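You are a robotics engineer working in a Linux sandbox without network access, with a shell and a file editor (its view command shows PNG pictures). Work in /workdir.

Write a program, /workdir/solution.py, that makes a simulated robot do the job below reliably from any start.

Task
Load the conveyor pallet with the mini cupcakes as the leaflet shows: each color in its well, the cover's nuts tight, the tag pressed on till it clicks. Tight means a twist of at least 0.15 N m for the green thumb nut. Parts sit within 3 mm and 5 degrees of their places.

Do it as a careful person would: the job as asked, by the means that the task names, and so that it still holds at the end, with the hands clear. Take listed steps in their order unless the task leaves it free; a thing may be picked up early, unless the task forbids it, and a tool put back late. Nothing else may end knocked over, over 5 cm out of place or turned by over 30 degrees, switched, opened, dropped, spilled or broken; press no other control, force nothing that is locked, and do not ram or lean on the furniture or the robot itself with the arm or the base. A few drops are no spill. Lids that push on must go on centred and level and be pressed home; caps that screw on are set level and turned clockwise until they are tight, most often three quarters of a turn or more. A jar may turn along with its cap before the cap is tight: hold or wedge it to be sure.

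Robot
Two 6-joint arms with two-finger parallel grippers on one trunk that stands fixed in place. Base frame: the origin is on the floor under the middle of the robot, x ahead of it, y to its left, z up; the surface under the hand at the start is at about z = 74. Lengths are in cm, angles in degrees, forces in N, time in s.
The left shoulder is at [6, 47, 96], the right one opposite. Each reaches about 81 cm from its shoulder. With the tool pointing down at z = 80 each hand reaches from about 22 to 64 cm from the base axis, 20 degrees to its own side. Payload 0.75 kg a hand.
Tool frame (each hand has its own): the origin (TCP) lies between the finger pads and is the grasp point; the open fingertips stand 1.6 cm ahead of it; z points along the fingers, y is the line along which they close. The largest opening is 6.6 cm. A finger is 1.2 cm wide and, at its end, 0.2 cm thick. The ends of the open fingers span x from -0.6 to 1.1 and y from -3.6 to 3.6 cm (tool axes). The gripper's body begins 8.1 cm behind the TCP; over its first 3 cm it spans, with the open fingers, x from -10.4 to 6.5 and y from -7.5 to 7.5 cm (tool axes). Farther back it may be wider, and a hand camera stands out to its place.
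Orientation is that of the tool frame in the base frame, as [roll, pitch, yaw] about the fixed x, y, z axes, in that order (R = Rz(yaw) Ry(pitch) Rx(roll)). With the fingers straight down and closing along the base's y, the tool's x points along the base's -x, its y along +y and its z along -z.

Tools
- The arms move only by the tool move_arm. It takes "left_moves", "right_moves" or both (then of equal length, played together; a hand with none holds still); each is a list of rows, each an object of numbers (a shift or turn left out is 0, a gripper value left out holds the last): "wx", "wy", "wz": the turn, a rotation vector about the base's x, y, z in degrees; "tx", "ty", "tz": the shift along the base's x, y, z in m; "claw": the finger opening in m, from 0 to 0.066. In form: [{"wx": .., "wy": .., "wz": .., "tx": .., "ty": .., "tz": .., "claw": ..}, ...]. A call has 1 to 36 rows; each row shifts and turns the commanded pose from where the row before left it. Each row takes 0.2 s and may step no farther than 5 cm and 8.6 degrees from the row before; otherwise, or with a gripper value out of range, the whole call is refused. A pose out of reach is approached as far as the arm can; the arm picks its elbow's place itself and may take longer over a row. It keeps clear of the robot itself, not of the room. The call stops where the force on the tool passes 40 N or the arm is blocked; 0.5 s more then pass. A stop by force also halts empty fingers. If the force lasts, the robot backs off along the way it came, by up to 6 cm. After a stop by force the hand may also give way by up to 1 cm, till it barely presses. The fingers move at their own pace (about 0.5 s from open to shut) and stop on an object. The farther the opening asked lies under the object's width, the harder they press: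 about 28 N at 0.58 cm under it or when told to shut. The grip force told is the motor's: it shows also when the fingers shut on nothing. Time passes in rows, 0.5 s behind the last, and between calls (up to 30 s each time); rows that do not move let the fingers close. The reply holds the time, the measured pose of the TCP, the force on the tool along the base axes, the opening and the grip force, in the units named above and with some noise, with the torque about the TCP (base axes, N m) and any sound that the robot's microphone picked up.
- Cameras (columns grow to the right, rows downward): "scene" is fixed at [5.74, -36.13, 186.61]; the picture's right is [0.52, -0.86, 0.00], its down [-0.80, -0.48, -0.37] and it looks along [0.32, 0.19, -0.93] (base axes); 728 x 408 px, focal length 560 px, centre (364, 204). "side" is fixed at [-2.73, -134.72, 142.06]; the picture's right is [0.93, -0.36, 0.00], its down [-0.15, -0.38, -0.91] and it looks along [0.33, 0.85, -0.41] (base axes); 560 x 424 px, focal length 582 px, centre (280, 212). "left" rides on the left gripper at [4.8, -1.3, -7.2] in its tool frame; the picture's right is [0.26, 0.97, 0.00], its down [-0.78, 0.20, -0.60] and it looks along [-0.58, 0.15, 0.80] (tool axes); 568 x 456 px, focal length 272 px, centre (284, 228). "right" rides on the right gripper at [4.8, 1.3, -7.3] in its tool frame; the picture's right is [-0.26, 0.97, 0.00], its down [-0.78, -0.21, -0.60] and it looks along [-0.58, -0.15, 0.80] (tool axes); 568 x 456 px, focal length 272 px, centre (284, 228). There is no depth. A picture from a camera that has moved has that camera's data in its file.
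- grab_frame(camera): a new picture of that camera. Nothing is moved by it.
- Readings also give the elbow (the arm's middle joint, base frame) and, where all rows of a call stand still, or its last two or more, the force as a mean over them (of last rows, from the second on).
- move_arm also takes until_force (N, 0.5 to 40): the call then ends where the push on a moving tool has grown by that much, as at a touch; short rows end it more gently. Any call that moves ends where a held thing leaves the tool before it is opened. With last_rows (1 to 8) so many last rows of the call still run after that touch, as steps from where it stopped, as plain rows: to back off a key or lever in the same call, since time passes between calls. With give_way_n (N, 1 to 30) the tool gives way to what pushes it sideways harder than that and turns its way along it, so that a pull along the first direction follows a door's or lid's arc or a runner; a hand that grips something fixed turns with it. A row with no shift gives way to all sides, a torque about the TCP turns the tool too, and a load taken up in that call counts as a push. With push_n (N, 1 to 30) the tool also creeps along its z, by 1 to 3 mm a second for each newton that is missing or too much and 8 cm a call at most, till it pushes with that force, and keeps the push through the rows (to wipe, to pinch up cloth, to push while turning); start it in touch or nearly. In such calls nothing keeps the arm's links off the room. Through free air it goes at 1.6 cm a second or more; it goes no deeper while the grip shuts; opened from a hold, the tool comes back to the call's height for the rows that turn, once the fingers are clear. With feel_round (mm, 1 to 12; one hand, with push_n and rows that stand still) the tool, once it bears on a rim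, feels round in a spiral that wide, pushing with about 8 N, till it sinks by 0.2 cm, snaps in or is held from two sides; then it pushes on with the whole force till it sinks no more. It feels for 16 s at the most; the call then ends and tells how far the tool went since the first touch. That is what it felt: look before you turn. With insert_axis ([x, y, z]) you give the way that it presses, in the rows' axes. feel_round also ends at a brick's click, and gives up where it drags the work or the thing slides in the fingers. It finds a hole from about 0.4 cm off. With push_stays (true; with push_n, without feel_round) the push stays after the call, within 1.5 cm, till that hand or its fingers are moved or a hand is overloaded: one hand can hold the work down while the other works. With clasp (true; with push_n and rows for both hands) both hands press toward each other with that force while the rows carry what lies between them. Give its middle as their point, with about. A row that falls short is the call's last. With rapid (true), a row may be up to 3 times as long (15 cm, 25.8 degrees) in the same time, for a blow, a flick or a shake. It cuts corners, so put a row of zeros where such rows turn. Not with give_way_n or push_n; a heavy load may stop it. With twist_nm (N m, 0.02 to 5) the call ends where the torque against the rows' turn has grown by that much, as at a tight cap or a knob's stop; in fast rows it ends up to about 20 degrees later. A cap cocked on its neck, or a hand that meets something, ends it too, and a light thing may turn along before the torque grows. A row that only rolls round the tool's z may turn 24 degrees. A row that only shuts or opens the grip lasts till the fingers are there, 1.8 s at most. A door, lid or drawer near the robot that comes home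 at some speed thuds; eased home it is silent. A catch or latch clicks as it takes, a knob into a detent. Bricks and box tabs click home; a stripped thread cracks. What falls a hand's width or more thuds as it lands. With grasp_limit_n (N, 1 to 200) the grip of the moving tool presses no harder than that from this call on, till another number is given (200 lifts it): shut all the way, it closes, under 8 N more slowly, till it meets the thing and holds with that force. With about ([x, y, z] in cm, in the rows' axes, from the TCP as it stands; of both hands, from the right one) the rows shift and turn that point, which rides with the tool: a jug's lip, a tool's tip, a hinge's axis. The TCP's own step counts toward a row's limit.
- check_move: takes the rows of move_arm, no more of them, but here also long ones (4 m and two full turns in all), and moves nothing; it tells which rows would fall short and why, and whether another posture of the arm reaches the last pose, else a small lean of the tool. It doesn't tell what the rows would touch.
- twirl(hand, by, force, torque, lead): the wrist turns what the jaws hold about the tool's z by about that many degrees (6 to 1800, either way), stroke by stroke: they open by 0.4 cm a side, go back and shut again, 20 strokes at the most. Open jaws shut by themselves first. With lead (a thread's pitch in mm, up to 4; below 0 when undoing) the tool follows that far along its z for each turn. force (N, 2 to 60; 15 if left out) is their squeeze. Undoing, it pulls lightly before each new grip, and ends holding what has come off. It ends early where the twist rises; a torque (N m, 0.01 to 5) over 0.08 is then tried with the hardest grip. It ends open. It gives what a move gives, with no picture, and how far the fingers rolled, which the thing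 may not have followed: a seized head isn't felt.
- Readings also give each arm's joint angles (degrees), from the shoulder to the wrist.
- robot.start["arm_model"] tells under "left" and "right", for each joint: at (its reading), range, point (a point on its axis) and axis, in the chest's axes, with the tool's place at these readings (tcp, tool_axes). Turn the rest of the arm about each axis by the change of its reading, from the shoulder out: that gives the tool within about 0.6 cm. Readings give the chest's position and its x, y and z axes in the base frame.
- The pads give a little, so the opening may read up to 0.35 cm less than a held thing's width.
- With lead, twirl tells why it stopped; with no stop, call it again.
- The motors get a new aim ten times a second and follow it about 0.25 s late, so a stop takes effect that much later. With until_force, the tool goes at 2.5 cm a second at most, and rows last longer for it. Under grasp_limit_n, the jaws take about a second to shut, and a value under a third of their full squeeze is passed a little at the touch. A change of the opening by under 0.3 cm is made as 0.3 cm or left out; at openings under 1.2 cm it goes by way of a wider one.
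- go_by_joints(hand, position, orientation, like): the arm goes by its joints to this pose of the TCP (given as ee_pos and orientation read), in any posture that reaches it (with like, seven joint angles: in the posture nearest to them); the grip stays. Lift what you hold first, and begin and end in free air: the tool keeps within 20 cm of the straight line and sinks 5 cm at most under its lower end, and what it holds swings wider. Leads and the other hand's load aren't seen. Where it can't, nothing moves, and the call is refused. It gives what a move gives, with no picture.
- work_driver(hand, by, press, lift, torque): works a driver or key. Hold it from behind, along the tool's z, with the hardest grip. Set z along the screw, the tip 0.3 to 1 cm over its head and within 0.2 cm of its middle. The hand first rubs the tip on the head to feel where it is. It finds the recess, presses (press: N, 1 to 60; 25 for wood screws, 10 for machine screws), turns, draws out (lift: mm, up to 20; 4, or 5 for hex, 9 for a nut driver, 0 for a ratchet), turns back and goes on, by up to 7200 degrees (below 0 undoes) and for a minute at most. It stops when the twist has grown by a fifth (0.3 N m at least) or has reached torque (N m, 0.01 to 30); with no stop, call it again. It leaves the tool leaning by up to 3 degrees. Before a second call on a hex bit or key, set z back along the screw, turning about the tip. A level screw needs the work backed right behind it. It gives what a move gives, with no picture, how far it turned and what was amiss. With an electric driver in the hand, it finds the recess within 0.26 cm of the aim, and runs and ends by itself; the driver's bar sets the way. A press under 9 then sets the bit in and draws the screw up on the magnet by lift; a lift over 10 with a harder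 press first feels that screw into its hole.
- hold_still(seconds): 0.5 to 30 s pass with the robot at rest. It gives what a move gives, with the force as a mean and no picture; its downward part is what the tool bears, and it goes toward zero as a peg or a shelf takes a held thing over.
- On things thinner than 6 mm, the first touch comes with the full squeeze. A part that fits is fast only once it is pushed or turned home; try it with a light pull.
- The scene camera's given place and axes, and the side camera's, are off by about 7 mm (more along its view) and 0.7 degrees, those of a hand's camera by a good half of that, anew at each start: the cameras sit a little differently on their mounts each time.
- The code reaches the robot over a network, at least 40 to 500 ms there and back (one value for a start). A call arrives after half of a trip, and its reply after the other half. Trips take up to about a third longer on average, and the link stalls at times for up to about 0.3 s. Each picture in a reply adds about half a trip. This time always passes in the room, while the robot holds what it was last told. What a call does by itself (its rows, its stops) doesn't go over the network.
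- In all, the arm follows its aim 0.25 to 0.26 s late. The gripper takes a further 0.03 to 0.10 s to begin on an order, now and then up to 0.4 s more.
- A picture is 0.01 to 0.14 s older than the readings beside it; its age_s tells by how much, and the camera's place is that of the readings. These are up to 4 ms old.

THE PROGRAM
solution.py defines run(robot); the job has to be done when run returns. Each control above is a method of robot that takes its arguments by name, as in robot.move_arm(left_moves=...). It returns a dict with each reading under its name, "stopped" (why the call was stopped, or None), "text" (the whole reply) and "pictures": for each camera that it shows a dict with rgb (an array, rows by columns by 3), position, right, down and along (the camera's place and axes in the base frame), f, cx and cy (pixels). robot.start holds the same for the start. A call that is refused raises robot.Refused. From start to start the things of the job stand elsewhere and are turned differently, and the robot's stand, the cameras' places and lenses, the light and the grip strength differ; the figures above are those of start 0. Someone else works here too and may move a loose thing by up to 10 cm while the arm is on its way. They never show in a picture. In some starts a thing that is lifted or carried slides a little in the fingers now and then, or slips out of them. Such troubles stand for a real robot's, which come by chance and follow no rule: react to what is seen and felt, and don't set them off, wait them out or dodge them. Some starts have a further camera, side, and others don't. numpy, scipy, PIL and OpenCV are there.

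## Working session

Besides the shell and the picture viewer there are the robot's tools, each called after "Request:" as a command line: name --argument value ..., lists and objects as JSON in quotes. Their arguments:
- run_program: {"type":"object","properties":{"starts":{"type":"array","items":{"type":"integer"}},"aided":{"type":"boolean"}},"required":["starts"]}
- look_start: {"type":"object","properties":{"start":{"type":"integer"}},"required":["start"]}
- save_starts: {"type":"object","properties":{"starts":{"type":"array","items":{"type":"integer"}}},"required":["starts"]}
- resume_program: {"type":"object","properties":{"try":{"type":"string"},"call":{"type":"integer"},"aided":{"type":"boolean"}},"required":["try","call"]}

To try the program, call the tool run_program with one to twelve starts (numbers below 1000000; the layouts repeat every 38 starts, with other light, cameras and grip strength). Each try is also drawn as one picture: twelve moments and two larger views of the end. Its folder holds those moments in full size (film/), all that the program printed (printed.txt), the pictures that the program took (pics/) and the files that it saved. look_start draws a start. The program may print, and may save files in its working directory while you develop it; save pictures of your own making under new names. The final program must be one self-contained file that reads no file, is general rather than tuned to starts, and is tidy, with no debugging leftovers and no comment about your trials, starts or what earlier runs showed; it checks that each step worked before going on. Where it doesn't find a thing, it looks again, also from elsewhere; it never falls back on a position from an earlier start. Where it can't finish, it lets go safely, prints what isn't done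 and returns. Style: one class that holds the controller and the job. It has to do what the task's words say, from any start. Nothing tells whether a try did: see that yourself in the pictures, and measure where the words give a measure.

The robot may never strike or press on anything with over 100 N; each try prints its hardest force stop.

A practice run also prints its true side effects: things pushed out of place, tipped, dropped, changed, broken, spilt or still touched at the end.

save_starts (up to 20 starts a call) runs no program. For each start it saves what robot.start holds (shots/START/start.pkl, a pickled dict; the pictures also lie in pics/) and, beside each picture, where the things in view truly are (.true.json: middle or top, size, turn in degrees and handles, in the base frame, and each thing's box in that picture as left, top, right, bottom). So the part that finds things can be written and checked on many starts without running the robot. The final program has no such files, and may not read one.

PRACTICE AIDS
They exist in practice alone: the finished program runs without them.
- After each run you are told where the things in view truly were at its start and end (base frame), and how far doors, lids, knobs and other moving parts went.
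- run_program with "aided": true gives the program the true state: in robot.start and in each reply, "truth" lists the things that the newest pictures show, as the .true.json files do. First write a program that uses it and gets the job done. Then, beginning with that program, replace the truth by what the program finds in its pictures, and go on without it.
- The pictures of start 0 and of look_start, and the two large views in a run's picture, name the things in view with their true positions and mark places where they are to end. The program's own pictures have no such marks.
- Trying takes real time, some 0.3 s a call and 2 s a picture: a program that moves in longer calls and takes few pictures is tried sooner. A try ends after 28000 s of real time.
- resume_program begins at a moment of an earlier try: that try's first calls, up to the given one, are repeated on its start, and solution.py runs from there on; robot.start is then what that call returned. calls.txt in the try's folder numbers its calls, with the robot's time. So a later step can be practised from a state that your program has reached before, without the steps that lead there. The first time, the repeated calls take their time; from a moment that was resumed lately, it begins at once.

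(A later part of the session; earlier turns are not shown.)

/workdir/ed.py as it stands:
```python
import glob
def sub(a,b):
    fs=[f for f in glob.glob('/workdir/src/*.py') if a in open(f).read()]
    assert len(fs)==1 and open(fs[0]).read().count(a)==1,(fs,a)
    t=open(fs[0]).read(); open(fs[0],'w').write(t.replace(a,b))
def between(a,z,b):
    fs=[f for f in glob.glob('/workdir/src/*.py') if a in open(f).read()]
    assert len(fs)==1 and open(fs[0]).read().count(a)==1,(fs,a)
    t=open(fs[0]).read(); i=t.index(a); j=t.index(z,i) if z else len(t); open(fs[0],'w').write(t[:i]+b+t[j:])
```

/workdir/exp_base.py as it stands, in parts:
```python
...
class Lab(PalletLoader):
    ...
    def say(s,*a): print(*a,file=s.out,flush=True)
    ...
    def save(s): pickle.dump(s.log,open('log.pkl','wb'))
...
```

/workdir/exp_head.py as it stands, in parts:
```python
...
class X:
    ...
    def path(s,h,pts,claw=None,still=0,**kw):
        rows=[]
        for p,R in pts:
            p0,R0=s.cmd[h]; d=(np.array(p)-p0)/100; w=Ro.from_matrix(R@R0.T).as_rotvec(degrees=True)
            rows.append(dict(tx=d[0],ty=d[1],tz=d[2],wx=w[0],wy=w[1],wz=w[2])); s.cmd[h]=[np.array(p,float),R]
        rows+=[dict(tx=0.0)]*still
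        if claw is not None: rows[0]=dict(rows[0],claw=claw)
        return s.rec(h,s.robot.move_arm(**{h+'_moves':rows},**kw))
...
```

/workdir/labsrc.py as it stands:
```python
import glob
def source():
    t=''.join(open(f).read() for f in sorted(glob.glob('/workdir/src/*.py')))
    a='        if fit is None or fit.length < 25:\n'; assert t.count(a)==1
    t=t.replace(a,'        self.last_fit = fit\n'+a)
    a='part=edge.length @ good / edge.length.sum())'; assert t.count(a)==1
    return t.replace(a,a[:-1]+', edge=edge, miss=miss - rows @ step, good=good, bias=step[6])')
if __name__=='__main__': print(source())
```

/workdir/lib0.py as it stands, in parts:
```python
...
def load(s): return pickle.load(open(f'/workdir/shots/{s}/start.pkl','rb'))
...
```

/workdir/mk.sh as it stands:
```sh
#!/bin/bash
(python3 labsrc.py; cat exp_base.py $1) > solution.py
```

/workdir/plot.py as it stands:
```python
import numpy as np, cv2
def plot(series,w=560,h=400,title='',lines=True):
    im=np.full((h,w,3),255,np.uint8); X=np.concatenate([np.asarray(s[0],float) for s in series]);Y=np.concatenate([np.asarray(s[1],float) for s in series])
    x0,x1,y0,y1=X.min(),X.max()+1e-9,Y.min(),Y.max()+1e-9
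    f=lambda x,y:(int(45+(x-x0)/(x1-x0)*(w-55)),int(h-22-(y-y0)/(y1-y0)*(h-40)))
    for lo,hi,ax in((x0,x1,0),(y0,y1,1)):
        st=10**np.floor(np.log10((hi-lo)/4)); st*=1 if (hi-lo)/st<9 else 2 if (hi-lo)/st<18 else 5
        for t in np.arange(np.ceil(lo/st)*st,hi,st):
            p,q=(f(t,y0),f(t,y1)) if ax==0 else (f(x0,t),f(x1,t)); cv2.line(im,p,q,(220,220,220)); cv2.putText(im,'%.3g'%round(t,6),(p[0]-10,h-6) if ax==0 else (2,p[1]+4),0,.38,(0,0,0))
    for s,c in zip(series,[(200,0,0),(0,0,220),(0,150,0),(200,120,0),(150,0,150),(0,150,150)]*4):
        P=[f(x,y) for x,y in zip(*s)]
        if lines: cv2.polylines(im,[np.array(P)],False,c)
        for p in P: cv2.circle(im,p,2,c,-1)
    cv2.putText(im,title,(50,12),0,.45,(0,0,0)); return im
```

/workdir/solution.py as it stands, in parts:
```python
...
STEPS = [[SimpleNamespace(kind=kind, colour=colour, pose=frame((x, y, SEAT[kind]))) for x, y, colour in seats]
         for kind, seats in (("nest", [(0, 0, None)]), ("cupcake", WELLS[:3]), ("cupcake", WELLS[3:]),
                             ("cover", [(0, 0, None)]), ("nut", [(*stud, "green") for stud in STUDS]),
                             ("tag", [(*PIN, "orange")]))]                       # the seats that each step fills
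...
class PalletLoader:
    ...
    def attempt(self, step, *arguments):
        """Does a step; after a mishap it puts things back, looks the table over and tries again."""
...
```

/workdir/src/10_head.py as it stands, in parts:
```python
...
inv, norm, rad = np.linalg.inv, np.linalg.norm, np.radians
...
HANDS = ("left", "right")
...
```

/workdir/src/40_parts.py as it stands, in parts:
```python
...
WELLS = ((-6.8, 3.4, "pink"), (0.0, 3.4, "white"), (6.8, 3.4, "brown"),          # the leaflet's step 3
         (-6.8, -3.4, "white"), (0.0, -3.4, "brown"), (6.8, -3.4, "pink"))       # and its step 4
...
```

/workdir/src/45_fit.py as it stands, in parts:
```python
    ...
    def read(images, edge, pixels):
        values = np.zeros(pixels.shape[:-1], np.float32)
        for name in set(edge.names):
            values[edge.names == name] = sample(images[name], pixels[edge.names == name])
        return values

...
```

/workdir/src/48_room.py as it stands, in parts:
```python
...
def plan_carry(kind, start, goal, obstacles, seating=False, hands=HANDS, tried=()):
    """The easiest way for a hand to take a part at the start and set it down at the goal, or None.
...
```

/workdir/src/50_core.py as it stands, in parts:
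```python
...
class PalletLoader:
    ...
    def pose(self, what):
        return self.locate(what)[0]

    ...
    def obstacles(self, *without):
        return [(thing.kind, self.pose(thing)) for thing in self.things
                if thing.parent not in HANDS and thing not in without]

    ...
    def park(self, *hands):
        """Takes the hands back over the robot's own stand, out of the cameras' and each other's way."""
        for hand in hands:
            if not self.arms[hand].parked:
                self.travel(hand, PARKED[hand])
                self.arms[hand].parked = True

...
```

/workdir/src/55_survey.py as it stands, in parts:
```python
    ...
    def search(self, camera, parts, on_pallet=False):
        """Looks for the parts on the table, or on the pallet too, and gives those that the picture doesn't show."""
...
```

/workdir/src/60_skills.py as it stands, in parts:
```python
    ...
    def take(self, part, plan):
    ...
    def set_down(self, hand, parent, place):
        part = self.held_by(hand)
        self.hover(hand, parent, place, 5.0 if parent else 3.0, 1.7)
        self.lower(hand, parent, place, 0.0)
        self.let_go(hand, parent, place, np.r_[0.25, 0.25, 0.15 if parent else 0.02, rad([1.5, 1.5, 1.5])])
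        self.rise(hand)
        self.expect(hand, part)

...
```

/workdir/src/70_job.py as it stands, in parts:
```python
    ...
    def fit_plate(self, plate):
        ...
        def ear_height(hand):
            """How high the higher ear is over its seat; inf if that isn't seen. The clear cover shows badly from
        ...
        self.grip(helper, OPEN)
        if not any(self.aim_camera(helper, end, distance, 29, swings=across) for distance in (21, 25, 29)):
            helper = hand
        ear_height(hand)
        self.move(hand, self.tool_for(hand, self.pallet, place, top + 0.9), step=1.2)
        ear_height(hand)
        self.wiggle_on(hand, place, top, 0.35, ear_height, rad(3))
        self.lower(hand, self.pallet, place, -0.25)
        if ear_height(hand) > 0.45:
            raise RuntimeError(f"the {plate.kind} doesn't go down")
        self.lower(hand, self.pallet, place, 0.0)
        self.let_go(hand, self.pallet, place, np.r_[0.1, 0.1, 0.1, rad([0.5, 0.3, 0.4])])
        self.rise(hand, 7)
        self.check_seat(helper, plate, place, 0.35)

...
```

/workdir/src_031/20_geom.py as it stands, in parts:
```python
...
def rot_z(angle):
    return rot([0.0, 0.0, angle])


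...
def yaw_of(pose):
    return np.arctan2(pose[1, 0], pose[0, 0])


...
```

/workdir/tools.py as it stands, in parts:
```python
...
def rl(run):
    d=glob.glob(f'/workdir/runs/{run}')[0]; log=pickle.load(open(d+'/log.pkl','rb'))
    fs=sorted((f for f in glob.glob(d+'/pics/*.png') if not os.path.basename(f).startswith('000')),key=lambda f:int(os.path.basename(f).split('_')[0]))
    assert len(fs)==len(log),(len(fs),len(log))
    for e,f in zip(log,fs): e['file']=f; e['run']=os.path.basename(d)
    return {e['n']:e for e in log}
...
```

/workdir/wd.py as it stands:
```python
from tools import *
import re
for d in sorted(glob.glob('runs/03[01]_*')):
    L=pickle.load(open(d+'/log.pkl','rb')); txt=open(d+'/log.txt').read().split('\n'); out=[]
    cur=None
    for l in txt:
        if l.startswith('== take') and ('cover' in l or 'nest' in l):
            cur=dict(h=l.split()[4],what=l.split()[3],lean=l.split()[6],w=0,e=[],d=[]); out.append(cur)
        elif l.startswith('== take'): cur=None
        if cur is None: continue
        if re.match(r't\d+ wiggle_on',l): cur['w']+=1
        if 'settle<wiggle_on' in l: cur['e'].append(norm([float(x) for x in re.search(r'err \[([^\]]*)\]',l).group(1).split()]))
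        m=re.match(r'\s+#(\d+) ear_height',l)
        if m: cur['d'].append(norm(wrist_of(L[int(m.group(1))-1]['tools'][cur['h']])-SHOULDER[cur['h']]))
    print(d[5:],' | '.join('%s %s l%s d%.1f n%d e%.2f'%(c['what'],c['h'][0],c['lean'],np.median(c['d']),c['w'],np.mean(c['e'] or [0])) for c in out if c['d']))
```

```bash
cd /workdir && ls runs/032_start1001; python - <<'E'
import json,glob
f=sorted(glob.glob('/workdir/shots/0/pics/*scene.true.json'))[0]
print(open(f).read()[:1500])
E
```

```text
calls.txt
film
film.png
pics
printed.txt
solution.py
{"time_s": 0.0, "things": [{"name": "conveyor pallet", "centre": [46.6, -13.2, 75.9], "size": [32.0, 15.6, 3.8], "yaw": -92.0, "tilt": 0, "foot_top_z": [74.0, 77.8], "box": [292, 131, 451, 259]}, {"name": "nest plate", "centre": [54.9, -48.5, 75.8], "size": [30.8, 14.0, 3.6], "yaw": -1.0, "tilt": 0, "foot_top_z": [74.0, 77.6], "box": [487, 183, 585, 307]}, {"name": "pink mini cupcake", "centre": [26.2, -24.6, 76.7], "size": [4.5, 4.5, 5.5], "yaw": 78.0, "tilt": 0, "foot_top_z": [74.0, 79.5], "box": [356, 286, 379, 310]}, {"name": "white mini cupcake", "centre": [30.4, 8.5, 76.7], "size": [4.5, 4.5, 5.5], "yaw": -110.0, "tilt": 0, "foot_top_z": [74.0, 79.5], "box": [233, 190, 255, 213]}, {"name": "brown mini cupcake", "centre": [31.6, -7.5, 76.7], "size": [4.5, 4.5, 5.5], "yaw": 3.0, "tilt": 0, "foot_top_z": [74.0, 79.5], "box": [300, 222, 322, 245]}, {"name": "white mini cupcake", "centre": [26.0, -15.6, 76.7], "size": [4.5, 4.5, 5.5], "yaw": -24.0, "tilt": 0, "foot_top_z": [74.0, 79.5], "box": [317, 264, 340, 287]}, {"name": "brown mini cupcake", "centre": [24.4, -7.2, 76.7], "size": [4.5, 4.5, 5.5], "yaw": 57.0, "tilt": 0, "foot_top_z": [74.0, 79.5], "box": [278, 251, 301, 273]}, {"name": "pink mini cupcake", "centre": [39.6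, -34.6, 76.7], "size": [4.5, 4.5, 5.5], "yaw": 11.0, "tilt": 0, "foot_top_z": [74.0, 79.5], "box": [433, 255, 451, 278]}, {"name": "clear cover", "centre": [51.0, 21.6, 77.9], "size": [30.8, 14.0, 7.9], "yaw": -180.0, "tilt": 0, "foot_top_z": [74.0, 81.
```

```bash
cd /workdir && cat > co.py <<'E'
from tools import *
W=np.array([w[:2] for w in WELLS]); R={}; N=[]
for d in sorted(sum((glob.glob('runs/%s_*'%a) for a in sys.argv[1:]),[])):
    L=pickle.load(open(d+'/log.pkl','rb')); acc={}
    for e in L[-45:]:
        T=e['truth'] or []; P=[a for a in T if 'conveyor' in a['name']]
        if not P: continue
        P=P[0]; est=[p for k,c,p in e['things'] if k=='pallet'][0]; yaw=yaw_of(est)
        nuts=[np.array(a['centre']) for a in T if 'nut' in a['name'] and a['centre'][2]>77]
        key=[k for k in P if 'turn' in k or 'yaw' in k][0]; yaw=rad(P[key])
        for a in T:
            if 'mini' in a['name'] or 'nest' in a['name']:
                r=rot_z(-yaw)[:2,:2]@(np.array(a['centre'])-P['centre'])[:2]
                if 'nest' in a['name']: acc.setdefault('n',[]).append(r); continue
                i=norm(W-r,axis=1).argmin(); acc.setdefault(i,[]).append([*(r-W[i]),a['tilt']])
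    o={k:np.mean(v,0) for k,v in acc.items()}
    print(d[5:],' '.join('%+.2f,%+.2f'%tuple(o[k][:2]) if k in o else '   -   ' for k in [0,1,2,3,4,5,'n']),'tilt',max(o[k][2] for k in o if k!='n'))
    for k in o: R.setdefault(k,[]).append(o[k][:2])
for k in R: print(k,np.mean(R[k],0),np.std(R[k],0),np.sort(norm(R[k],axis=1))[-3:])
E
python co.py 030 031
```

```text
030_start15 -0.18,+0.06 -0.14,+0.04 +0.02,-0.06 -0.17,-0.04 -0.06,+0.02 -0.17,-0.04 -0.10,-0.02 tilt 0.0
030_start16 -0.01,-0.08 -0.03,-0.10 +0.07,-0.14 -0.08,-0.05 -0.13,-0.14 -0.17,-0.08 -0.00,-0.09 tilt 0.0
030_start20 -0.07,+0.11 +0.05,-0.05 +0.05,-0.05 +0.09,-0.00 -0.11,-0.16 -0.04,+0.05 -0.10,-0.05 tilt 0.0
030_start21 -0.13,-0.03 +0.15,-0.04 +0.15,-0.12 -0.01,+0.07 -0.19,-0.02 -0.12,-0.14 -0.01,-0.05 tilt 0.0
030_start27 -0.05,-0.10 -0.03,-0.15 -0.01,-0.12 -0.11,-0.11 -0.09,-0.07 -0.22,+0.07 -0.10,+0.04 tilt 0.0
030_start29 -0.00,+0.05 +0.02,-0.08 -0.04,-0.09 +0.10,+0.08 +0.21,-0.15 +0.08,-0.04 +0.10,-0.01 tilt 0.0
030_start3 +0.06,+0.08 -0.04,+0.00 -0.06,-0.10 +0.04,+0.05 -0.15,-0.15 +0.07,-0.08 -0.08,-0.04 tilt 0.0
030_start31 -0.10,+0.08 +0.01,+0.03 +0.02,-0.01 +0.01,+0.06 +0.01,+0.07 -0.06,-0.02 -0.07,-0.05 tilt 0.0
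030_start33 -0.07,+0.15 -0.02,+0.05 -0.07,+0.08 -0.02,+0.02 -0.14,+0.09 +0.02,+0.00 -0.08,+0.10 tilt 0.0
030_start34 +0.13,-0.06 +0.03,-0.22 +0.15,-0.10 +0.07,+0.08 -0.01,+0.11 -0.01,+0.02 +0.03,-0.07 tilt 0.0
030_start35 +0.16,-0.10 -0.01,-0.02 -0.03,-0.06 +0.18,-0.14 +0.01,+0.08 +0.06,-0.04 +0.09,-0.08 tilt 0.0
030_start5 -0.10,+0.16 +0.03,+0.09 +0.10,+0.04 -0.04,+0.21 +0.08,-0.02 -0.03,+0.01 -0.07,+0.03 tilt 0.0
031_start29 -0.13,+0.04 -0.14,-0.06 -0.00,-0.10 +0.10,-0.01 -0.07,-0.13 +0.00,-0.15 -0.01,-0.03 tilt 0.0
031_start31 +0.11,-0.05 -0.03,-0.02 +0.01,+0.01 -0.22,+0.06 -0.02,+0.12 -0.18,+0.03 -0.10,-0.00 tilt 0.0
031_start35 +0.12,+0.03 +0.06,-0.02 +0.02,+0.02 +0.05,+0.01 -0.01,+0.17 +0.04,+0.07 -0.07,+0.01 tilt 0.0
031_start38 +0.14,-0.14 -0.01,-0.04 +0.05,-0.17 +0.07,-0.14 +0.18,-0.13 +0.10,-0.19 +0.04,-0.10 tilt 0.0
031_start39 +0.06,-0.01 -0.02,-0.07 -0.07,+0.06 -0.09,+0.09 -0.00,-0.05 -0.00,+0.07 -0.10,-0.03 tilt 0.0
031_start40 -0.04,+0.13 +0.11,+0.22 +0.01,-0.05 -0.07,+0.16 -0.09,+0.11 -0.11,-0.02 +0.05,+0.04 tilt 0.0
031_start42 -0.16,+0.11 +0.03,-0.08 +0.02,+0.04 -0.17,+0.11 +0.02,+0.01 -0.28,-0.01 -0.10,+0.01 tilt 0.0
031_start44 -0.09,+0.08 -0.18,+0.05 +0.01,+0.00 -0.15,-0.07 +0.04,+0.06 +0.01,-0.14 -0.09,-0.02 tilt 0.0
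031_start45 +0.03,+0.09 -0.05,-0.12 +0.06,-0.25 -0.03,+0.11 -0.03,-0.11 +0.14,-0.27 +0.09,-0.09 tilt 0.0
031_start46 -0.08,-0.03 -0.01,-0.17 +0.10,-0.06 +0.04,-0.09 -0.06,+0.16 +0.05,-0.02 -0.03,+0.03 tilt 0.0
031_start47 +0.16,-0.04 +0.06,+0.09 +0.17,-0.08 -0.12,-0.02 +0.12,-0.07 +0.11,-0.11 -0.01,-0.00 tilt 0.0
031_start48 -0.05,+0.07 +0.04,-0.15 +0.16,-0.14 +0.09,+0.05 +0.09,-0.11 +0.16,-0.06 -0.00,-0.06 tilt 0.0
n [-0.03 -0.02] [0.07 0.05] [0.12 0.12 0.13]
0 [-0.01  0.02] [0.11 0.08] [0.19 0.2  0.2 ]
3 [-0.02  0.02] [0.1  0.09] [0.21 0.22 0.22]
4 [-0.02 -0.01] [0.1  0.11] [0.21 0.22 0.25]
1 [-0.   -0.03] [0.07 0.1 ] [0.19 0.22 0.25]
2 [ 0.04 -0.06] [0.07 0.08] [0.19 0.21 0.26]
5 [-0.02 -0.05] [0.12 0.09] [0.23 0.28 0.31]
```

```bash
cd /workdir && cp solution.py sol_032.py && cat e8.py; cat > e9.py <<'E'
def run(robot):
    s=Lab(robot)
    try:
        if s.attempt(s.get_ready):
            all(s.attempt(s.fill, step) for step in STEPS[:4] for _ in step)
    finally: s.save()
E
./mk.sh e9.py
```

```text
def run(robot):
    s=Lab(robot)
    try:
        if s.attempt(s.get_ready):
            all(s.attempt(s.fill,step) for step in STEPS for _ in step if step[0].kind!='cupcake')
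        s.withdraw()
        print([name_of(p) for p in s.load if not p.done and p.kind!='cupcake'])
    finally: s.save()
```

Request:
run_program --starts '[1001,1004,1008,1010]' --aided true

```text
start 1001: the program ran to its end; ended at 716 s after 406 calls; force stops 0; side effects: none; picture: runs/033_start1001/film.png
truly, at the start (base frame, cm): conveyor pallet middle [53.6, -13.1, 75.9], turned -85.0 degrees; nest plate middle [54.3, -50.3, 75.8], turned -8.0 degrees; pink mini cupcake middle [39.5, -25.3, 76.7], turned 94.0 degrees; white mini cupcake middle [35.0, 11.0, 76.7], turned -76.0 degrees; brown mini cupcake middle [34.7, -10.6, 76.7], turned -9.0 degrees; white mini cupcake middle [55.2, 8.2, 76.7], turned -152.0 degrees; brown mini cupcake middle [35.1, -1.5, 76.7], turned -81.0 degrees; pink mini cupcake middle [29.5, -26.7, 76.7], turned 2.0 degrees; clear cover middle [53.6, 24.1, 77.9], turned 2.0 degrees; green thumb nut middle [36.0, -18.9, 74.8], turned 12.0 degrees; green thumb nut middle [44.3, 9.1, 74.8], turned -153.0 degrees; orange tag middle [44.1, -36.7, 74.9], turned 169.0 degrees
truly, at the end (base frame, cm): conveyor pallet middle [46.6, -5.1, 75.9], turned -83.0 degrees; nest plate middle [46.6, -5.1, 77.8], turned 97.0 degrees; pink mini cupcake middle [44.1, -12.2, 77.9], turned 116.0 degrees; white mini cupcake middle [49.8, -4.6, 77.9], turned -144.0 degrees; brown mini cupcake middle [43.3, -5.5, 77.9], turned -17.0 degrees; white mini cupcake middle [42.4, 1.4, 77.9], turned -145.0 degrees; brown mini cupcake middle [50.6, -11.5, 77.9], turned -87.0 degrees; pink mini cupcake middle [49.2, 2.1, 77.9], turned -22.0 degrees; clear cover middle [46.6, -5.1, 80.5], turned -83.0 degrees; green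 thumb nut middle [36.0, -18.9, 74.8], turned 12.0 degrees; green thumb nut middle [29.0, -3.7, 74.8], turned -167.0 degrees; orange tag middle [44.1, -36.7, 74.9], turned 169.0 degrees; cupcake pallet leaflet middle [78.2, -17.6, 87.3], turned -83.0 degrees

start 1004: the program ran to its end; ended at 650 s after 396 calls; force stops 0; side effects: none; picture: runs/033_start1004/film.png
truly, at the start (base frame, cm): conveyor pallet middle [53.0, -7.8, 75.9], turned -91.0 degrees; nest plate middle [64.4, -35.9, 75.8], turned -8.0 degrees; pink mini cupcake middle [39.1, -16.8, 76.7], turned -143.0 degrees; white mini cupcake middle [31.6, 11.4, 76.7], turned -175.0 degrees; brown mini cupcake middle [35.4, 1.1, 76.7], turned 15.0 degrees; white mini cupcake middle [37.1, -7.3, 76.7], turned 51.0 degrees; brown mini cupcake middle [51.6, 16.3, 76.7], turned -144.0 degrees; pink mini cupcake middle [31.1, -15.3, 76.7], turned -125.0 degrees; clear cover middle [40.0, 37.7, 77.9], turned -91.0 degrees; green thumb nut middle [65.4, 14.8, 74.8], turned -107.0 degrees; green thumb nut middle [64.5, 26.8, 74.8], turned -10.0 degrees; orange tag middle [41.8, 0.1, 74.9], turned 13.0 degrees
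truly, at the end (base frame, cm): conveyor pallet middle [44.3, -3.7, 75.9], turned -90.0 degrees; nest plate middle [44.2, -3.8, 77.8], turned 90.0 degrees; pink mini cupcake middle [47.7, 3.0, 77.9], turned -98.0 degrees; white mini cupcake middle [40.8, 3.0, 77.9], turned -158.0 degrees; brown mini cupcake middle [47.6, -10.8, 77.9], turned -1.0 degrees; white mini cupcake middle [47.7, -3.8, 77.9], turned 6.0 degrees; brown mini cupcake middle [40.8, -3.7, 77.9], turned -143.0 degrees; pink mini cupcake middle [40.8, -10.5, 77.9], turned -124.0 degrees; clear cover middle [44.3, -3.6, 80.5], turned -91.0 degrees; green thumb nut middle [65.4, 14.8, 74.8], turned -107.0 degrees; green thumb nut middle [64.5, 26.8, 74.8], turned -10.0 degrees; orange tag middle [30.6, 2.9, 74.9], turned -2.0 degrees; cupcake pallet leaflet middle [79.4, -1.5, 87.3], turned -90.0 degrees
At 282 s: stopped in row 6 (right hand): the held thing left the tool; the commanded pose is now the measured one

start 1008: the program ran to its end; ended at 496 s after 321 calls; force stops 0; side effects: none; picture: runs/033_start1008/film.png
truly, at the start (base frame, cm): conveyor pallet middle [46.5, -8.5, 75.9], turned -90.0 degrees; nest plate middle [38.9, -51.2, 75.8], turned 51.0 degrees; pink mini cupcake middle [58.1, -30.0, 76.7], turned -138.0 degrees; white mini cupcake middle [42.9, 13.8, 76.7], turned 77.0 degrees; brown mini cupcake middle [31.7, 1.0, 76.7], turned -1.0 degrees; white mini cupcake middle [30.0, -11.7, 76.7], turned 63.0 degrees; brown mini cupcake middle [27.2, 12.3, 76.7], turned -91.0 degrees; pink mini cupcake middle [26.0, -22.2, 76.7], turned 170.0 degrees; clear cover middle [51.5, 31.6, 77.9], turned -19.0 degrees; green thumb nut middle [57.6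, -1.2, 74.8], turned -2.0 degrees; green thumb nut middle [60.5, 10.2, 74.8], turned -95.0 degrees; orange tag middle [32.6, -21.6, 74.9], turned 22.0 degrees
truly, at the end (base frame, cm): conveyor pallet middle [43.9, -7.3, 75.9], turned -89.0 degrees; nest plate middle [43.8, -7.2, 77.8], turned 91.0 degrees; pink mini cupcake middle [47.0, -0.5, 77.9], turned -107.0 degrees; white mini cupcake middle [40.2, -0.4, 77.9], turned 80.0 degrees; brown mini cupcake middle [40.4, -7.4, 77.9], turned -29.0 degrees; white mini cupcake middle [47.1, -7.2, 77.9], turned 34.0 degrees; brown mini cupcake middle [47.3, -13.9, 77.9], turned -134.0 degrees; pink mini cupcake middle [40.5, -14.2, 77.9], turned 172.0 degrees; clear cover middle [43.8, -7.2, 80.5], turned -89.0 degrees; green thumb nut middle [23.9, -4.2, 74.8], turned 101.0 degrees; green thumb nut middle [60.5, 10.2, 74.8], turned -95.0 degrees; orange tag middle [32.6, -21.6, 74.9], turned 22.0 degrees; cupcake pallet leaflet middle [74.8, -6.0, 87.3], turned -94.0 degrees
At 69 s: the green nut isn't where it should be

start 1010: the program ran to its end; ended at 582 s after 348 calls; force stops 0; side effects: none; picture: runs/033_start1010/film.png
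truly, at the start (base frame, cm): conveyor pallet middle [52.9, -4.4, 75.9], turned -96.0 degrees; nest plate middle [45.1, -40.9, 75.8], turned -23.0 degrees; pink mini cupcake middle [29.6, -13.5, 76.7], turned 16.0 degrees; white mini cupcake middle [33.9, 16.5, 76.7], turned -143.0 degrees; brown mini cupcake middle [33.0, 0.7, 76.7], turned -1.0 degrees; white mini cupcake middle [38.5, -9.4, 76.7], turned 63.0 degrees; brown mini cupcake middle [37.1, 7.9, 76.7], turned -43.0 degrees; pink mini cupcake middle [38.6, -17.3, 76.7], turned 84.0 degrees; clear cover middle [57.3, 32.1, 77.9], turned 12.0 degrees; green thumb nut middle [42.3, 16.7, 74.8], turned -74.0 degrees; green thumb nut middle [55.0, 16.5, 74.8], turned -175.0 degrees; orange tag middle [33.1, -20.5, 74.9], turned 7.0 degrees
truly, at the end (base frame, cm): conveyor pallet middle [45.8, -3.0, 75.9], turned -96.0 degrees; nest plate middle [45.8, -3.0, 77.8], turned 84.0 degrees; pink mini cupcake middle [49.8, 3.5, 77.9], turned 56.0 degrees; white mini cupcake middle [43.0, 4.3, 77.9], turned -148.0 degrees; brown mini cupcake middle [48.4, -10.2, 77.9], turned -21.0 degrees; white mini cupcake middle [49.3, -3.3, 77.9], turned 13.0 degrees; brown mini cupcake middle [42.5, -2.7, 77.9], turned -34.0 degrees; pink mini cupcake middle [41.8, -9.5, 77.9], turned 78.0 degrees; clear cover middle [45.9, -3.1, 80.5], turned -96.0 degrees; green thumb nut middle [42.3, 16.7, 74.8], turned -74.0 degrees; green thumb nut middle [55.0, 16.5, 74.8], turned -175.0 degrees; orange tag middle [33.1, -20.5, 74.9], turned 7.0 degrees; cupcake pallet leaflet middle [78.6, -6.7, 87.3], turned -81.0 degrees
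```

```bash
cd /workdir && head -c 1200 runs/032_start1008/calls.txt; echo; awk '{print}' runs/032_start1008/calls.txt | sed -n 285,325p | cut -c1-200; ls runs/032_start1008/pics | sed -n 1,8p; ls runs/032_start1008/pics | wc -l
```

```text
1 0.8 s go_by_joints
2 5.3 s move_arm
3 6.1 s go_by_joints
4 10.6 s move_arm
5 10.7 s grab_frame
6 12.9 s move_arm
7 16.6 s move_arm
8 16.7 s grab_frame
9 20.0 s move_arm
10 20.1 s grab_frame
11 25.4 s move_arm
12 25.4 s grab_frame
13 28.9 s move_arm
14 28.9 s grab_frame
15 31.2 s move_arm
16 31.3 s grab_frame
17 35.6 s move_arm
18 36.3 s move_arm
19 39.9 s move_arm
20 39.9 s grab_frame
21 43.5 s move_arm
22 43.5 s grab_frame
23 48.8 s move_arm
24 48.8 s grab_frame
25 52.4 s move_arm
26 52.5 s grab_frame
27 55.0 s move_arm
28 55.1 s grab_frame
29 61.0 s move_arm
30 63.4 s move_arm
31 63.5 s grab_frame
32 65.5 s move_arm
33 65.5 s grab_frame
34 67.5 s move_arm
35 67.6 s grab_frame
36 69.0 s move_arm
37 70.4 s move_arm
38 71.7 s move_arm
39 73.3 s move_arm
40 74.0 s move_arm
41 76.1 s move_arm
42 76.1 s grab_frame
43 81.4 s move_arm
44 81.4 s grab_frame
45 83.0 s move_arm
46 83.1 s grab_frame
47 84.5 s move_arm
48 85.9 s move_arm
49 87.3 s move_arm
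50 89.5 s move_arm
51 90.3 s move_arm
52 92.6 s move_arm
53 92.6 s grab_frame
54 99.0 s move_arm
55 100.0 s move_arm
56 104.4 s move_arm
57 104.4 s grab_frame
58 106.5 s move_arm
59 106.5 s grab_frame
60 108.8 s move_arm
61 108.8 s grab_fr
285 424.9 s move_arm
286 425.7 s move_arm
287 427.7 s move_arm
288 427.7 s grab_frame
289 434.1 s move_arm
290 435.1 s move_arm
291 438.9 s move_arm
292 438.9 s grab_frame
293 439.1 s grab_frame
294 442.0 s move_arm
295 442.0 s grab_frame
296 442.3 s grab_frame
297 444.2 s move_arm
298 445.7 s move_arm
299 447.1 s move_arm
300 448.4 s move_arm
301 448.5 s grab_frame
302 448.8 s grab_frame
303 454.9 s move_arm
304 454.9 s grab_frame
305 455.2 s grab_frame
306 457.5 s move_arm
307 457.5 s grab_frame
308 457.8 s grab_frame
309 459.0 s move_arm
310 461.0 s move_arm
311 461.7 s go_by_joints
312 465.5 s move_arm
313 467.5 s move_arm
314 468.2 s go_by_joints
315 474.9 s move_arm
316 474.9 s grab_frame
317 477.4 s move_arm
318 478.4 s move_arm
319 480.5 s move_arm
320 485.1 s move_arm
321 485.1 s grab_frame
322 487.0 s move_arm
323 491.6 s move_arm
324 491.6 s grab_frame
325 493.9 s move_arm
000_left.json
000_left.png
000_right.json
000_right.png
000_scene.json
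000_scene.png
000_side.json
000_side.png
420
```

```bash
cd /workdir && sed -i "s/runs\/03\[01\]_\*/runs\/%s_*'%sys.argv[1]+'/" wd.py && python wd.py 033; grep -h -A3 "lower<fit_plate" runs/03[013]_*/log.txt | grep -c .; python - <<'E'
import re,glob
for d in sorted(glob.glob('/workdir/runs/03[013]_*')):
    t=open(d+'/log.txt').read().split('\n'); o=[]
    for i,l in enumerate(t):
        if re.match(r't\d+ lower<fit_plate',l) and 'ear_height' in t[i+1]:
            c=[x for x in t[i+1:i+7] if 'ear_height' in x and 'cover' in x]
            if c:
                m=re.search(r'cover (\w+) (\S+) .*true \[[^,]*,[^,]*, ([\d.]+)\] tilt (\d+) off \[([^\]]*)\].* tl (\S+)',c[0])
                o.append('%s %s z%s t%s e%s tl%s F%s'%(m[1],m[2],m[3],m[4],m[5].split()[2],m[6],re.search(r'F (\[[^\]]*\])',l)[1]))
    print(d[14:],*o)
E
```

```text
033_start1001 nest r l6 d57.4 n1 e0.18 | cover l l24 d58.3 n1 e0.37
033_start1004 nest r l6 d56.8 n1 e0.23 | cover l l18 d58.9 n1 e0.25
033_start1008 nest r l0 d55.9 n1 e0.19 | cover l l24 d58.7 n1 e0.18
033_start1010 nest r l6 d58.1 n1 e0.09 | cover l l18 d58.5 n1 e0.22
559
030_start15 ok p0.99 z80.8 t0 e0.07 tl0.2 F[-9.3, 13.6, -2.2]
030_start16 ok p0.90 z80.6 t0 e0.03 tl0.3 F[3.0, -5.3, -2.2]
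030_start20 ok p0.82 z80.6 t1 e-0.07 tl0.6 F[-9.1, 11.9, -0.9]
030_start21 ok p0.89 z80.6 t0 e0.06 tl0.3 F[4.1, -6.4, 0.0]
030_start27 ok p0.97 z80.6 t1 e0.05 tl0.5 F[-8.6, 11.7, -1.9]
030_start29 ok p0.83 z80.6 t0 e-0.03 tl0.2 F[5.9, -8.4, 2.5]
030_start3 ok p0.97 z80.6 t0 e0.02 tl0.1 F[5.3, -6.2, -0.8]
030_start31 ok p0.84 z80.6 t0 e0.05 tl0.7 F[10.2, -12.0, 4.0]
030_start33 ok p0.99 z80.5 t0 e0.03 tl0.4 F[0.4, 1.5, -1.2]
030_start34 ok p0.95 z80.6 t0 e0.03 tl0.3 F[3.6, -5.8, -1.4]
030_start35 ok p0.96 z80.6 t1 e-0.15 tl1.8 F[-5.0, 7.0, -1.9]
030_start5 ok p0.96 z80.6 t0 e-0.04 tl0.3 F[0.8, -0.5, 0.0]
031_start29 ok p1.00 z80.6 t0 e-0.06 tl0.3 F[-2.7, 2.7, -2.4]
031_start31 ok p0.93 z80.6 t1 e0.15 tl0.2 F[5.1, -4.9, 3.0]
031_start35 ok p0.98 z80.6 t0 e-0.01 tl0.3 F[-5.0, 5.5, -1.2]
031_start38 ok p0.92 z80.6 t0 e-0.01 tl0.2 F[1.7, -1.5, -0.2]
031_start39 ok p0.96 z80.6 t0 e-0.04 tl0.5 F[-0.6, 1.6, -0.5]
031_start40 ok p0.98 z80.6 t0 e-0. tl0.3 F[-13.2, 13.7, -1.8]
031_start42 ok p0.99 z80.6 t0 e-0.06 tl0.2 F[-7.0, 8.6, -3.0]
031_start44 ok p0.90 z80.7 t1 e0.01 tl0.2 F[-4.0, 3.9, -0.4]
031_start45 ok p0.98 z80.5 t0 e0.02 tl0.3 F[-2.5, 2.3, -0.4]
031_start46 ok p0.97 z80.6 t0 e0.03 tl0.5 F[1.4, -1.0, 1.0]
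031_start47 ok p0.84 z80.6 t1 e0.14 tl0.6 F[-2.3, 5.3, 1.6]
031_start48 ok p0.96 z80.9 t1 e-0.12 tl0.4 F[-7.5, 10.4, -2.7]
033_start1001 ok p0.81 z80.5 t0 e0.06 tl0.4 F[-2.6, 2.5, -1.5]
033_start1004 ok p0.80 z80.6 t0 e0.16 tl0.4 F[-5.5, 6.2, -1.6]
033_start1008 ok p0.82 z80.6 t0 e0.01 tl0.4 F[4.5, -5.8, 0.7]
033_start1010 ok p0.95 z80.5 t0 e0.22 tl0.7 F[8.7, -10.5, 4.6]
```

```bash
cd /workdir && cat > pv.py <<'E'
# pv.py out cols run t0 t1 cam : pictures of an unlogged run between two times
import sys,glob,os,cv2,numpy as np
from PIL import Image
out,cols=sys.argv[1],int(sys.argv[2]); ims=[]
for a in sys.argv[3:]:
    run,t0,t1,cam=a.split(':')
    d=glob.glob('runs/'+run)[0]
    T=[float(l.split()[1]) for l in open(d+'/calls.txt') if 'grab_frame' in l]
    fs=sorted((f for f in glob.glob(d+'/pics/*.png') if not os.path.basename(f).startswith('000')),key=lambda f:int(os.path.basename(f).split('_')[0]))
    assert len(T)==len(fs),(len(T),len(fs))
    for t,f in zip(T,fs):
        if float(t0)<=t<=float(t1) and cam in f.split('/')[-1]:
            im=(255*(np.array(Image.open(f).convert('RGB'))/255.)**.8).astype(np.uint8); cv2.putText(im,'%s %.1f'%(run[-4:],t),(4,im.shape[0]-6),0,.5,(255,255,0)); ims.append(im)
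h=max(i.shape[0] for i in ims); w=max(i.shape[1] for i in ims); o=np.zeros((-(-len(ims)//cols)*h,cols*w,3),np.uint8)
for k,i in enumerate(ims): o[k//cols*h:k//cols*h+i.shape[0],k%cols*w:k%cols*w+i.shape[1]]=i
Image.fromarray(o).save(out); print(len(ims))
E
python pv.py /tmp/a.png 3 032_start1008:448:459:right 032_start1004:645:657:right
```

```text
6
```

View /tmp/a.png

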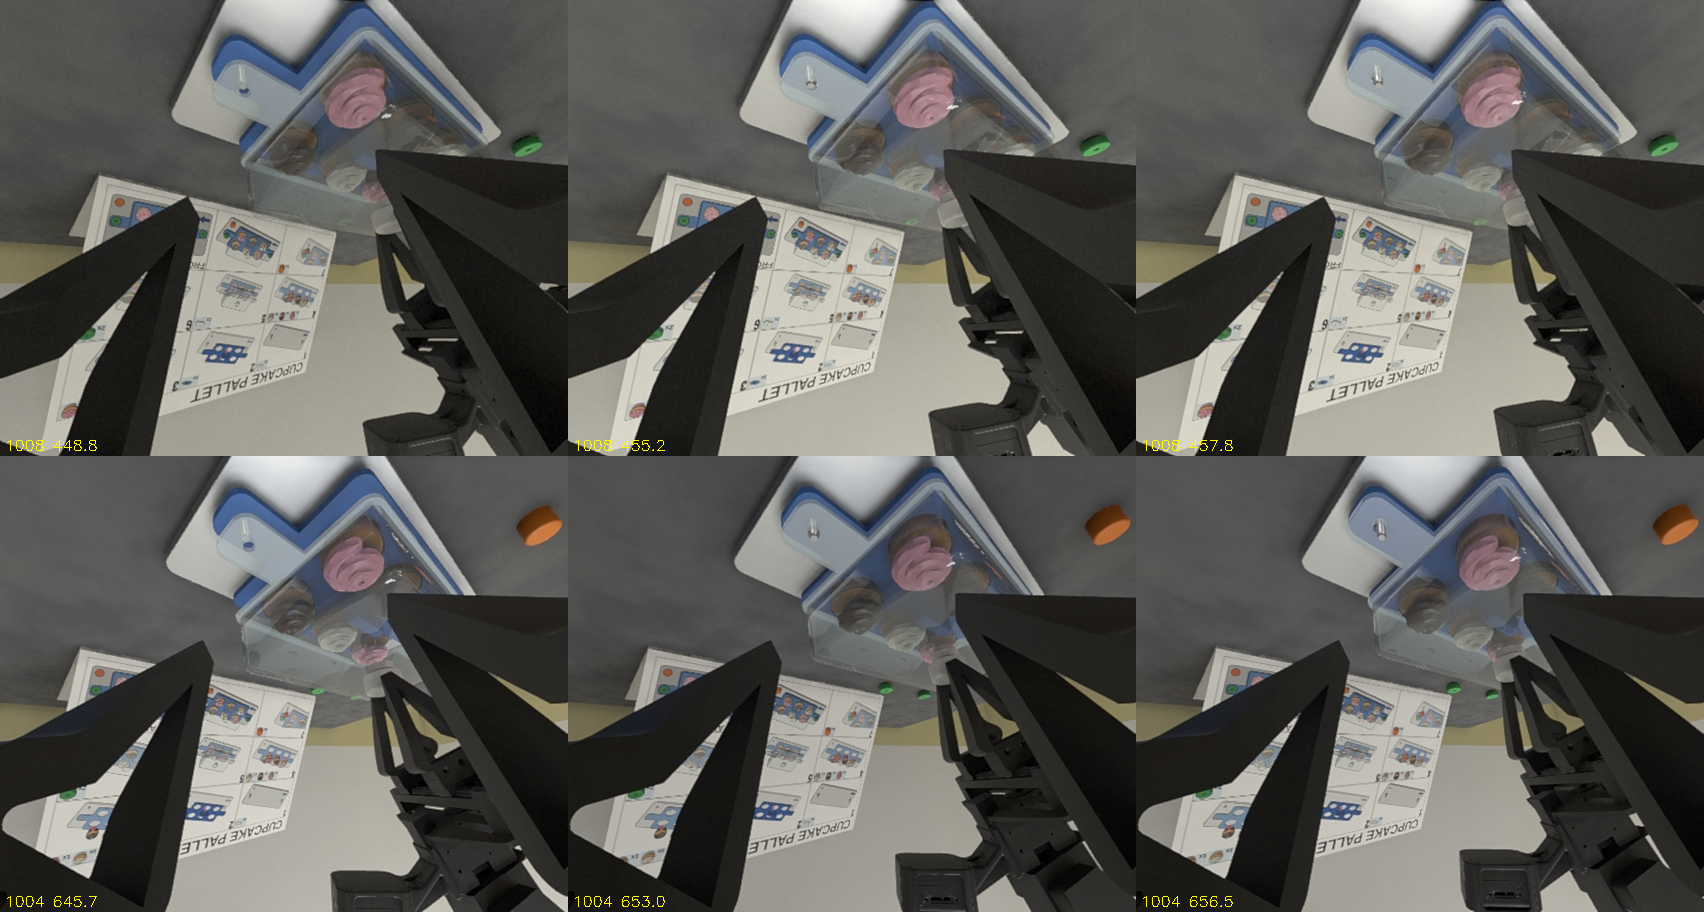

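```bash
cd /workdir && cat > p.py <<'E'
from ed import *
sub('''        if ear_height(hand) > 0.45:''','''        if ear_height(hand) > 0.6 * top:''')
E
python p.py; cat > e10.py <<'E'
def run(robot):
    s=Lab(robot)
    try:
        if s.attempt(s.get_ready) and all(s.attempt(s.fill, step) for step in STEPS[:3] for _ in step):
            home=s.pose(s.cover)
            def off():
                if s.cover.parent is None: return
                plan=plan_carry('cover',s.pose(s.cover),home,s.obstacles(s.cover))
                s.park(*HANDS); s.take(s.cover,plan); s.set_down(plan.hand,None,home@plan.turn); s.park(*HANDS)
            for k in range(5):
                if not s.attempt(s.fill,STEPS[3]) or k==4: break
                s.cover.done=False; s.say('== OFF')
                if not s.attempt(off): break
                s.cover.tried.clear()
    finally: s.save()
E
./mk.sh e10.py; python -c "import solution"
```

```text
(no output)
```

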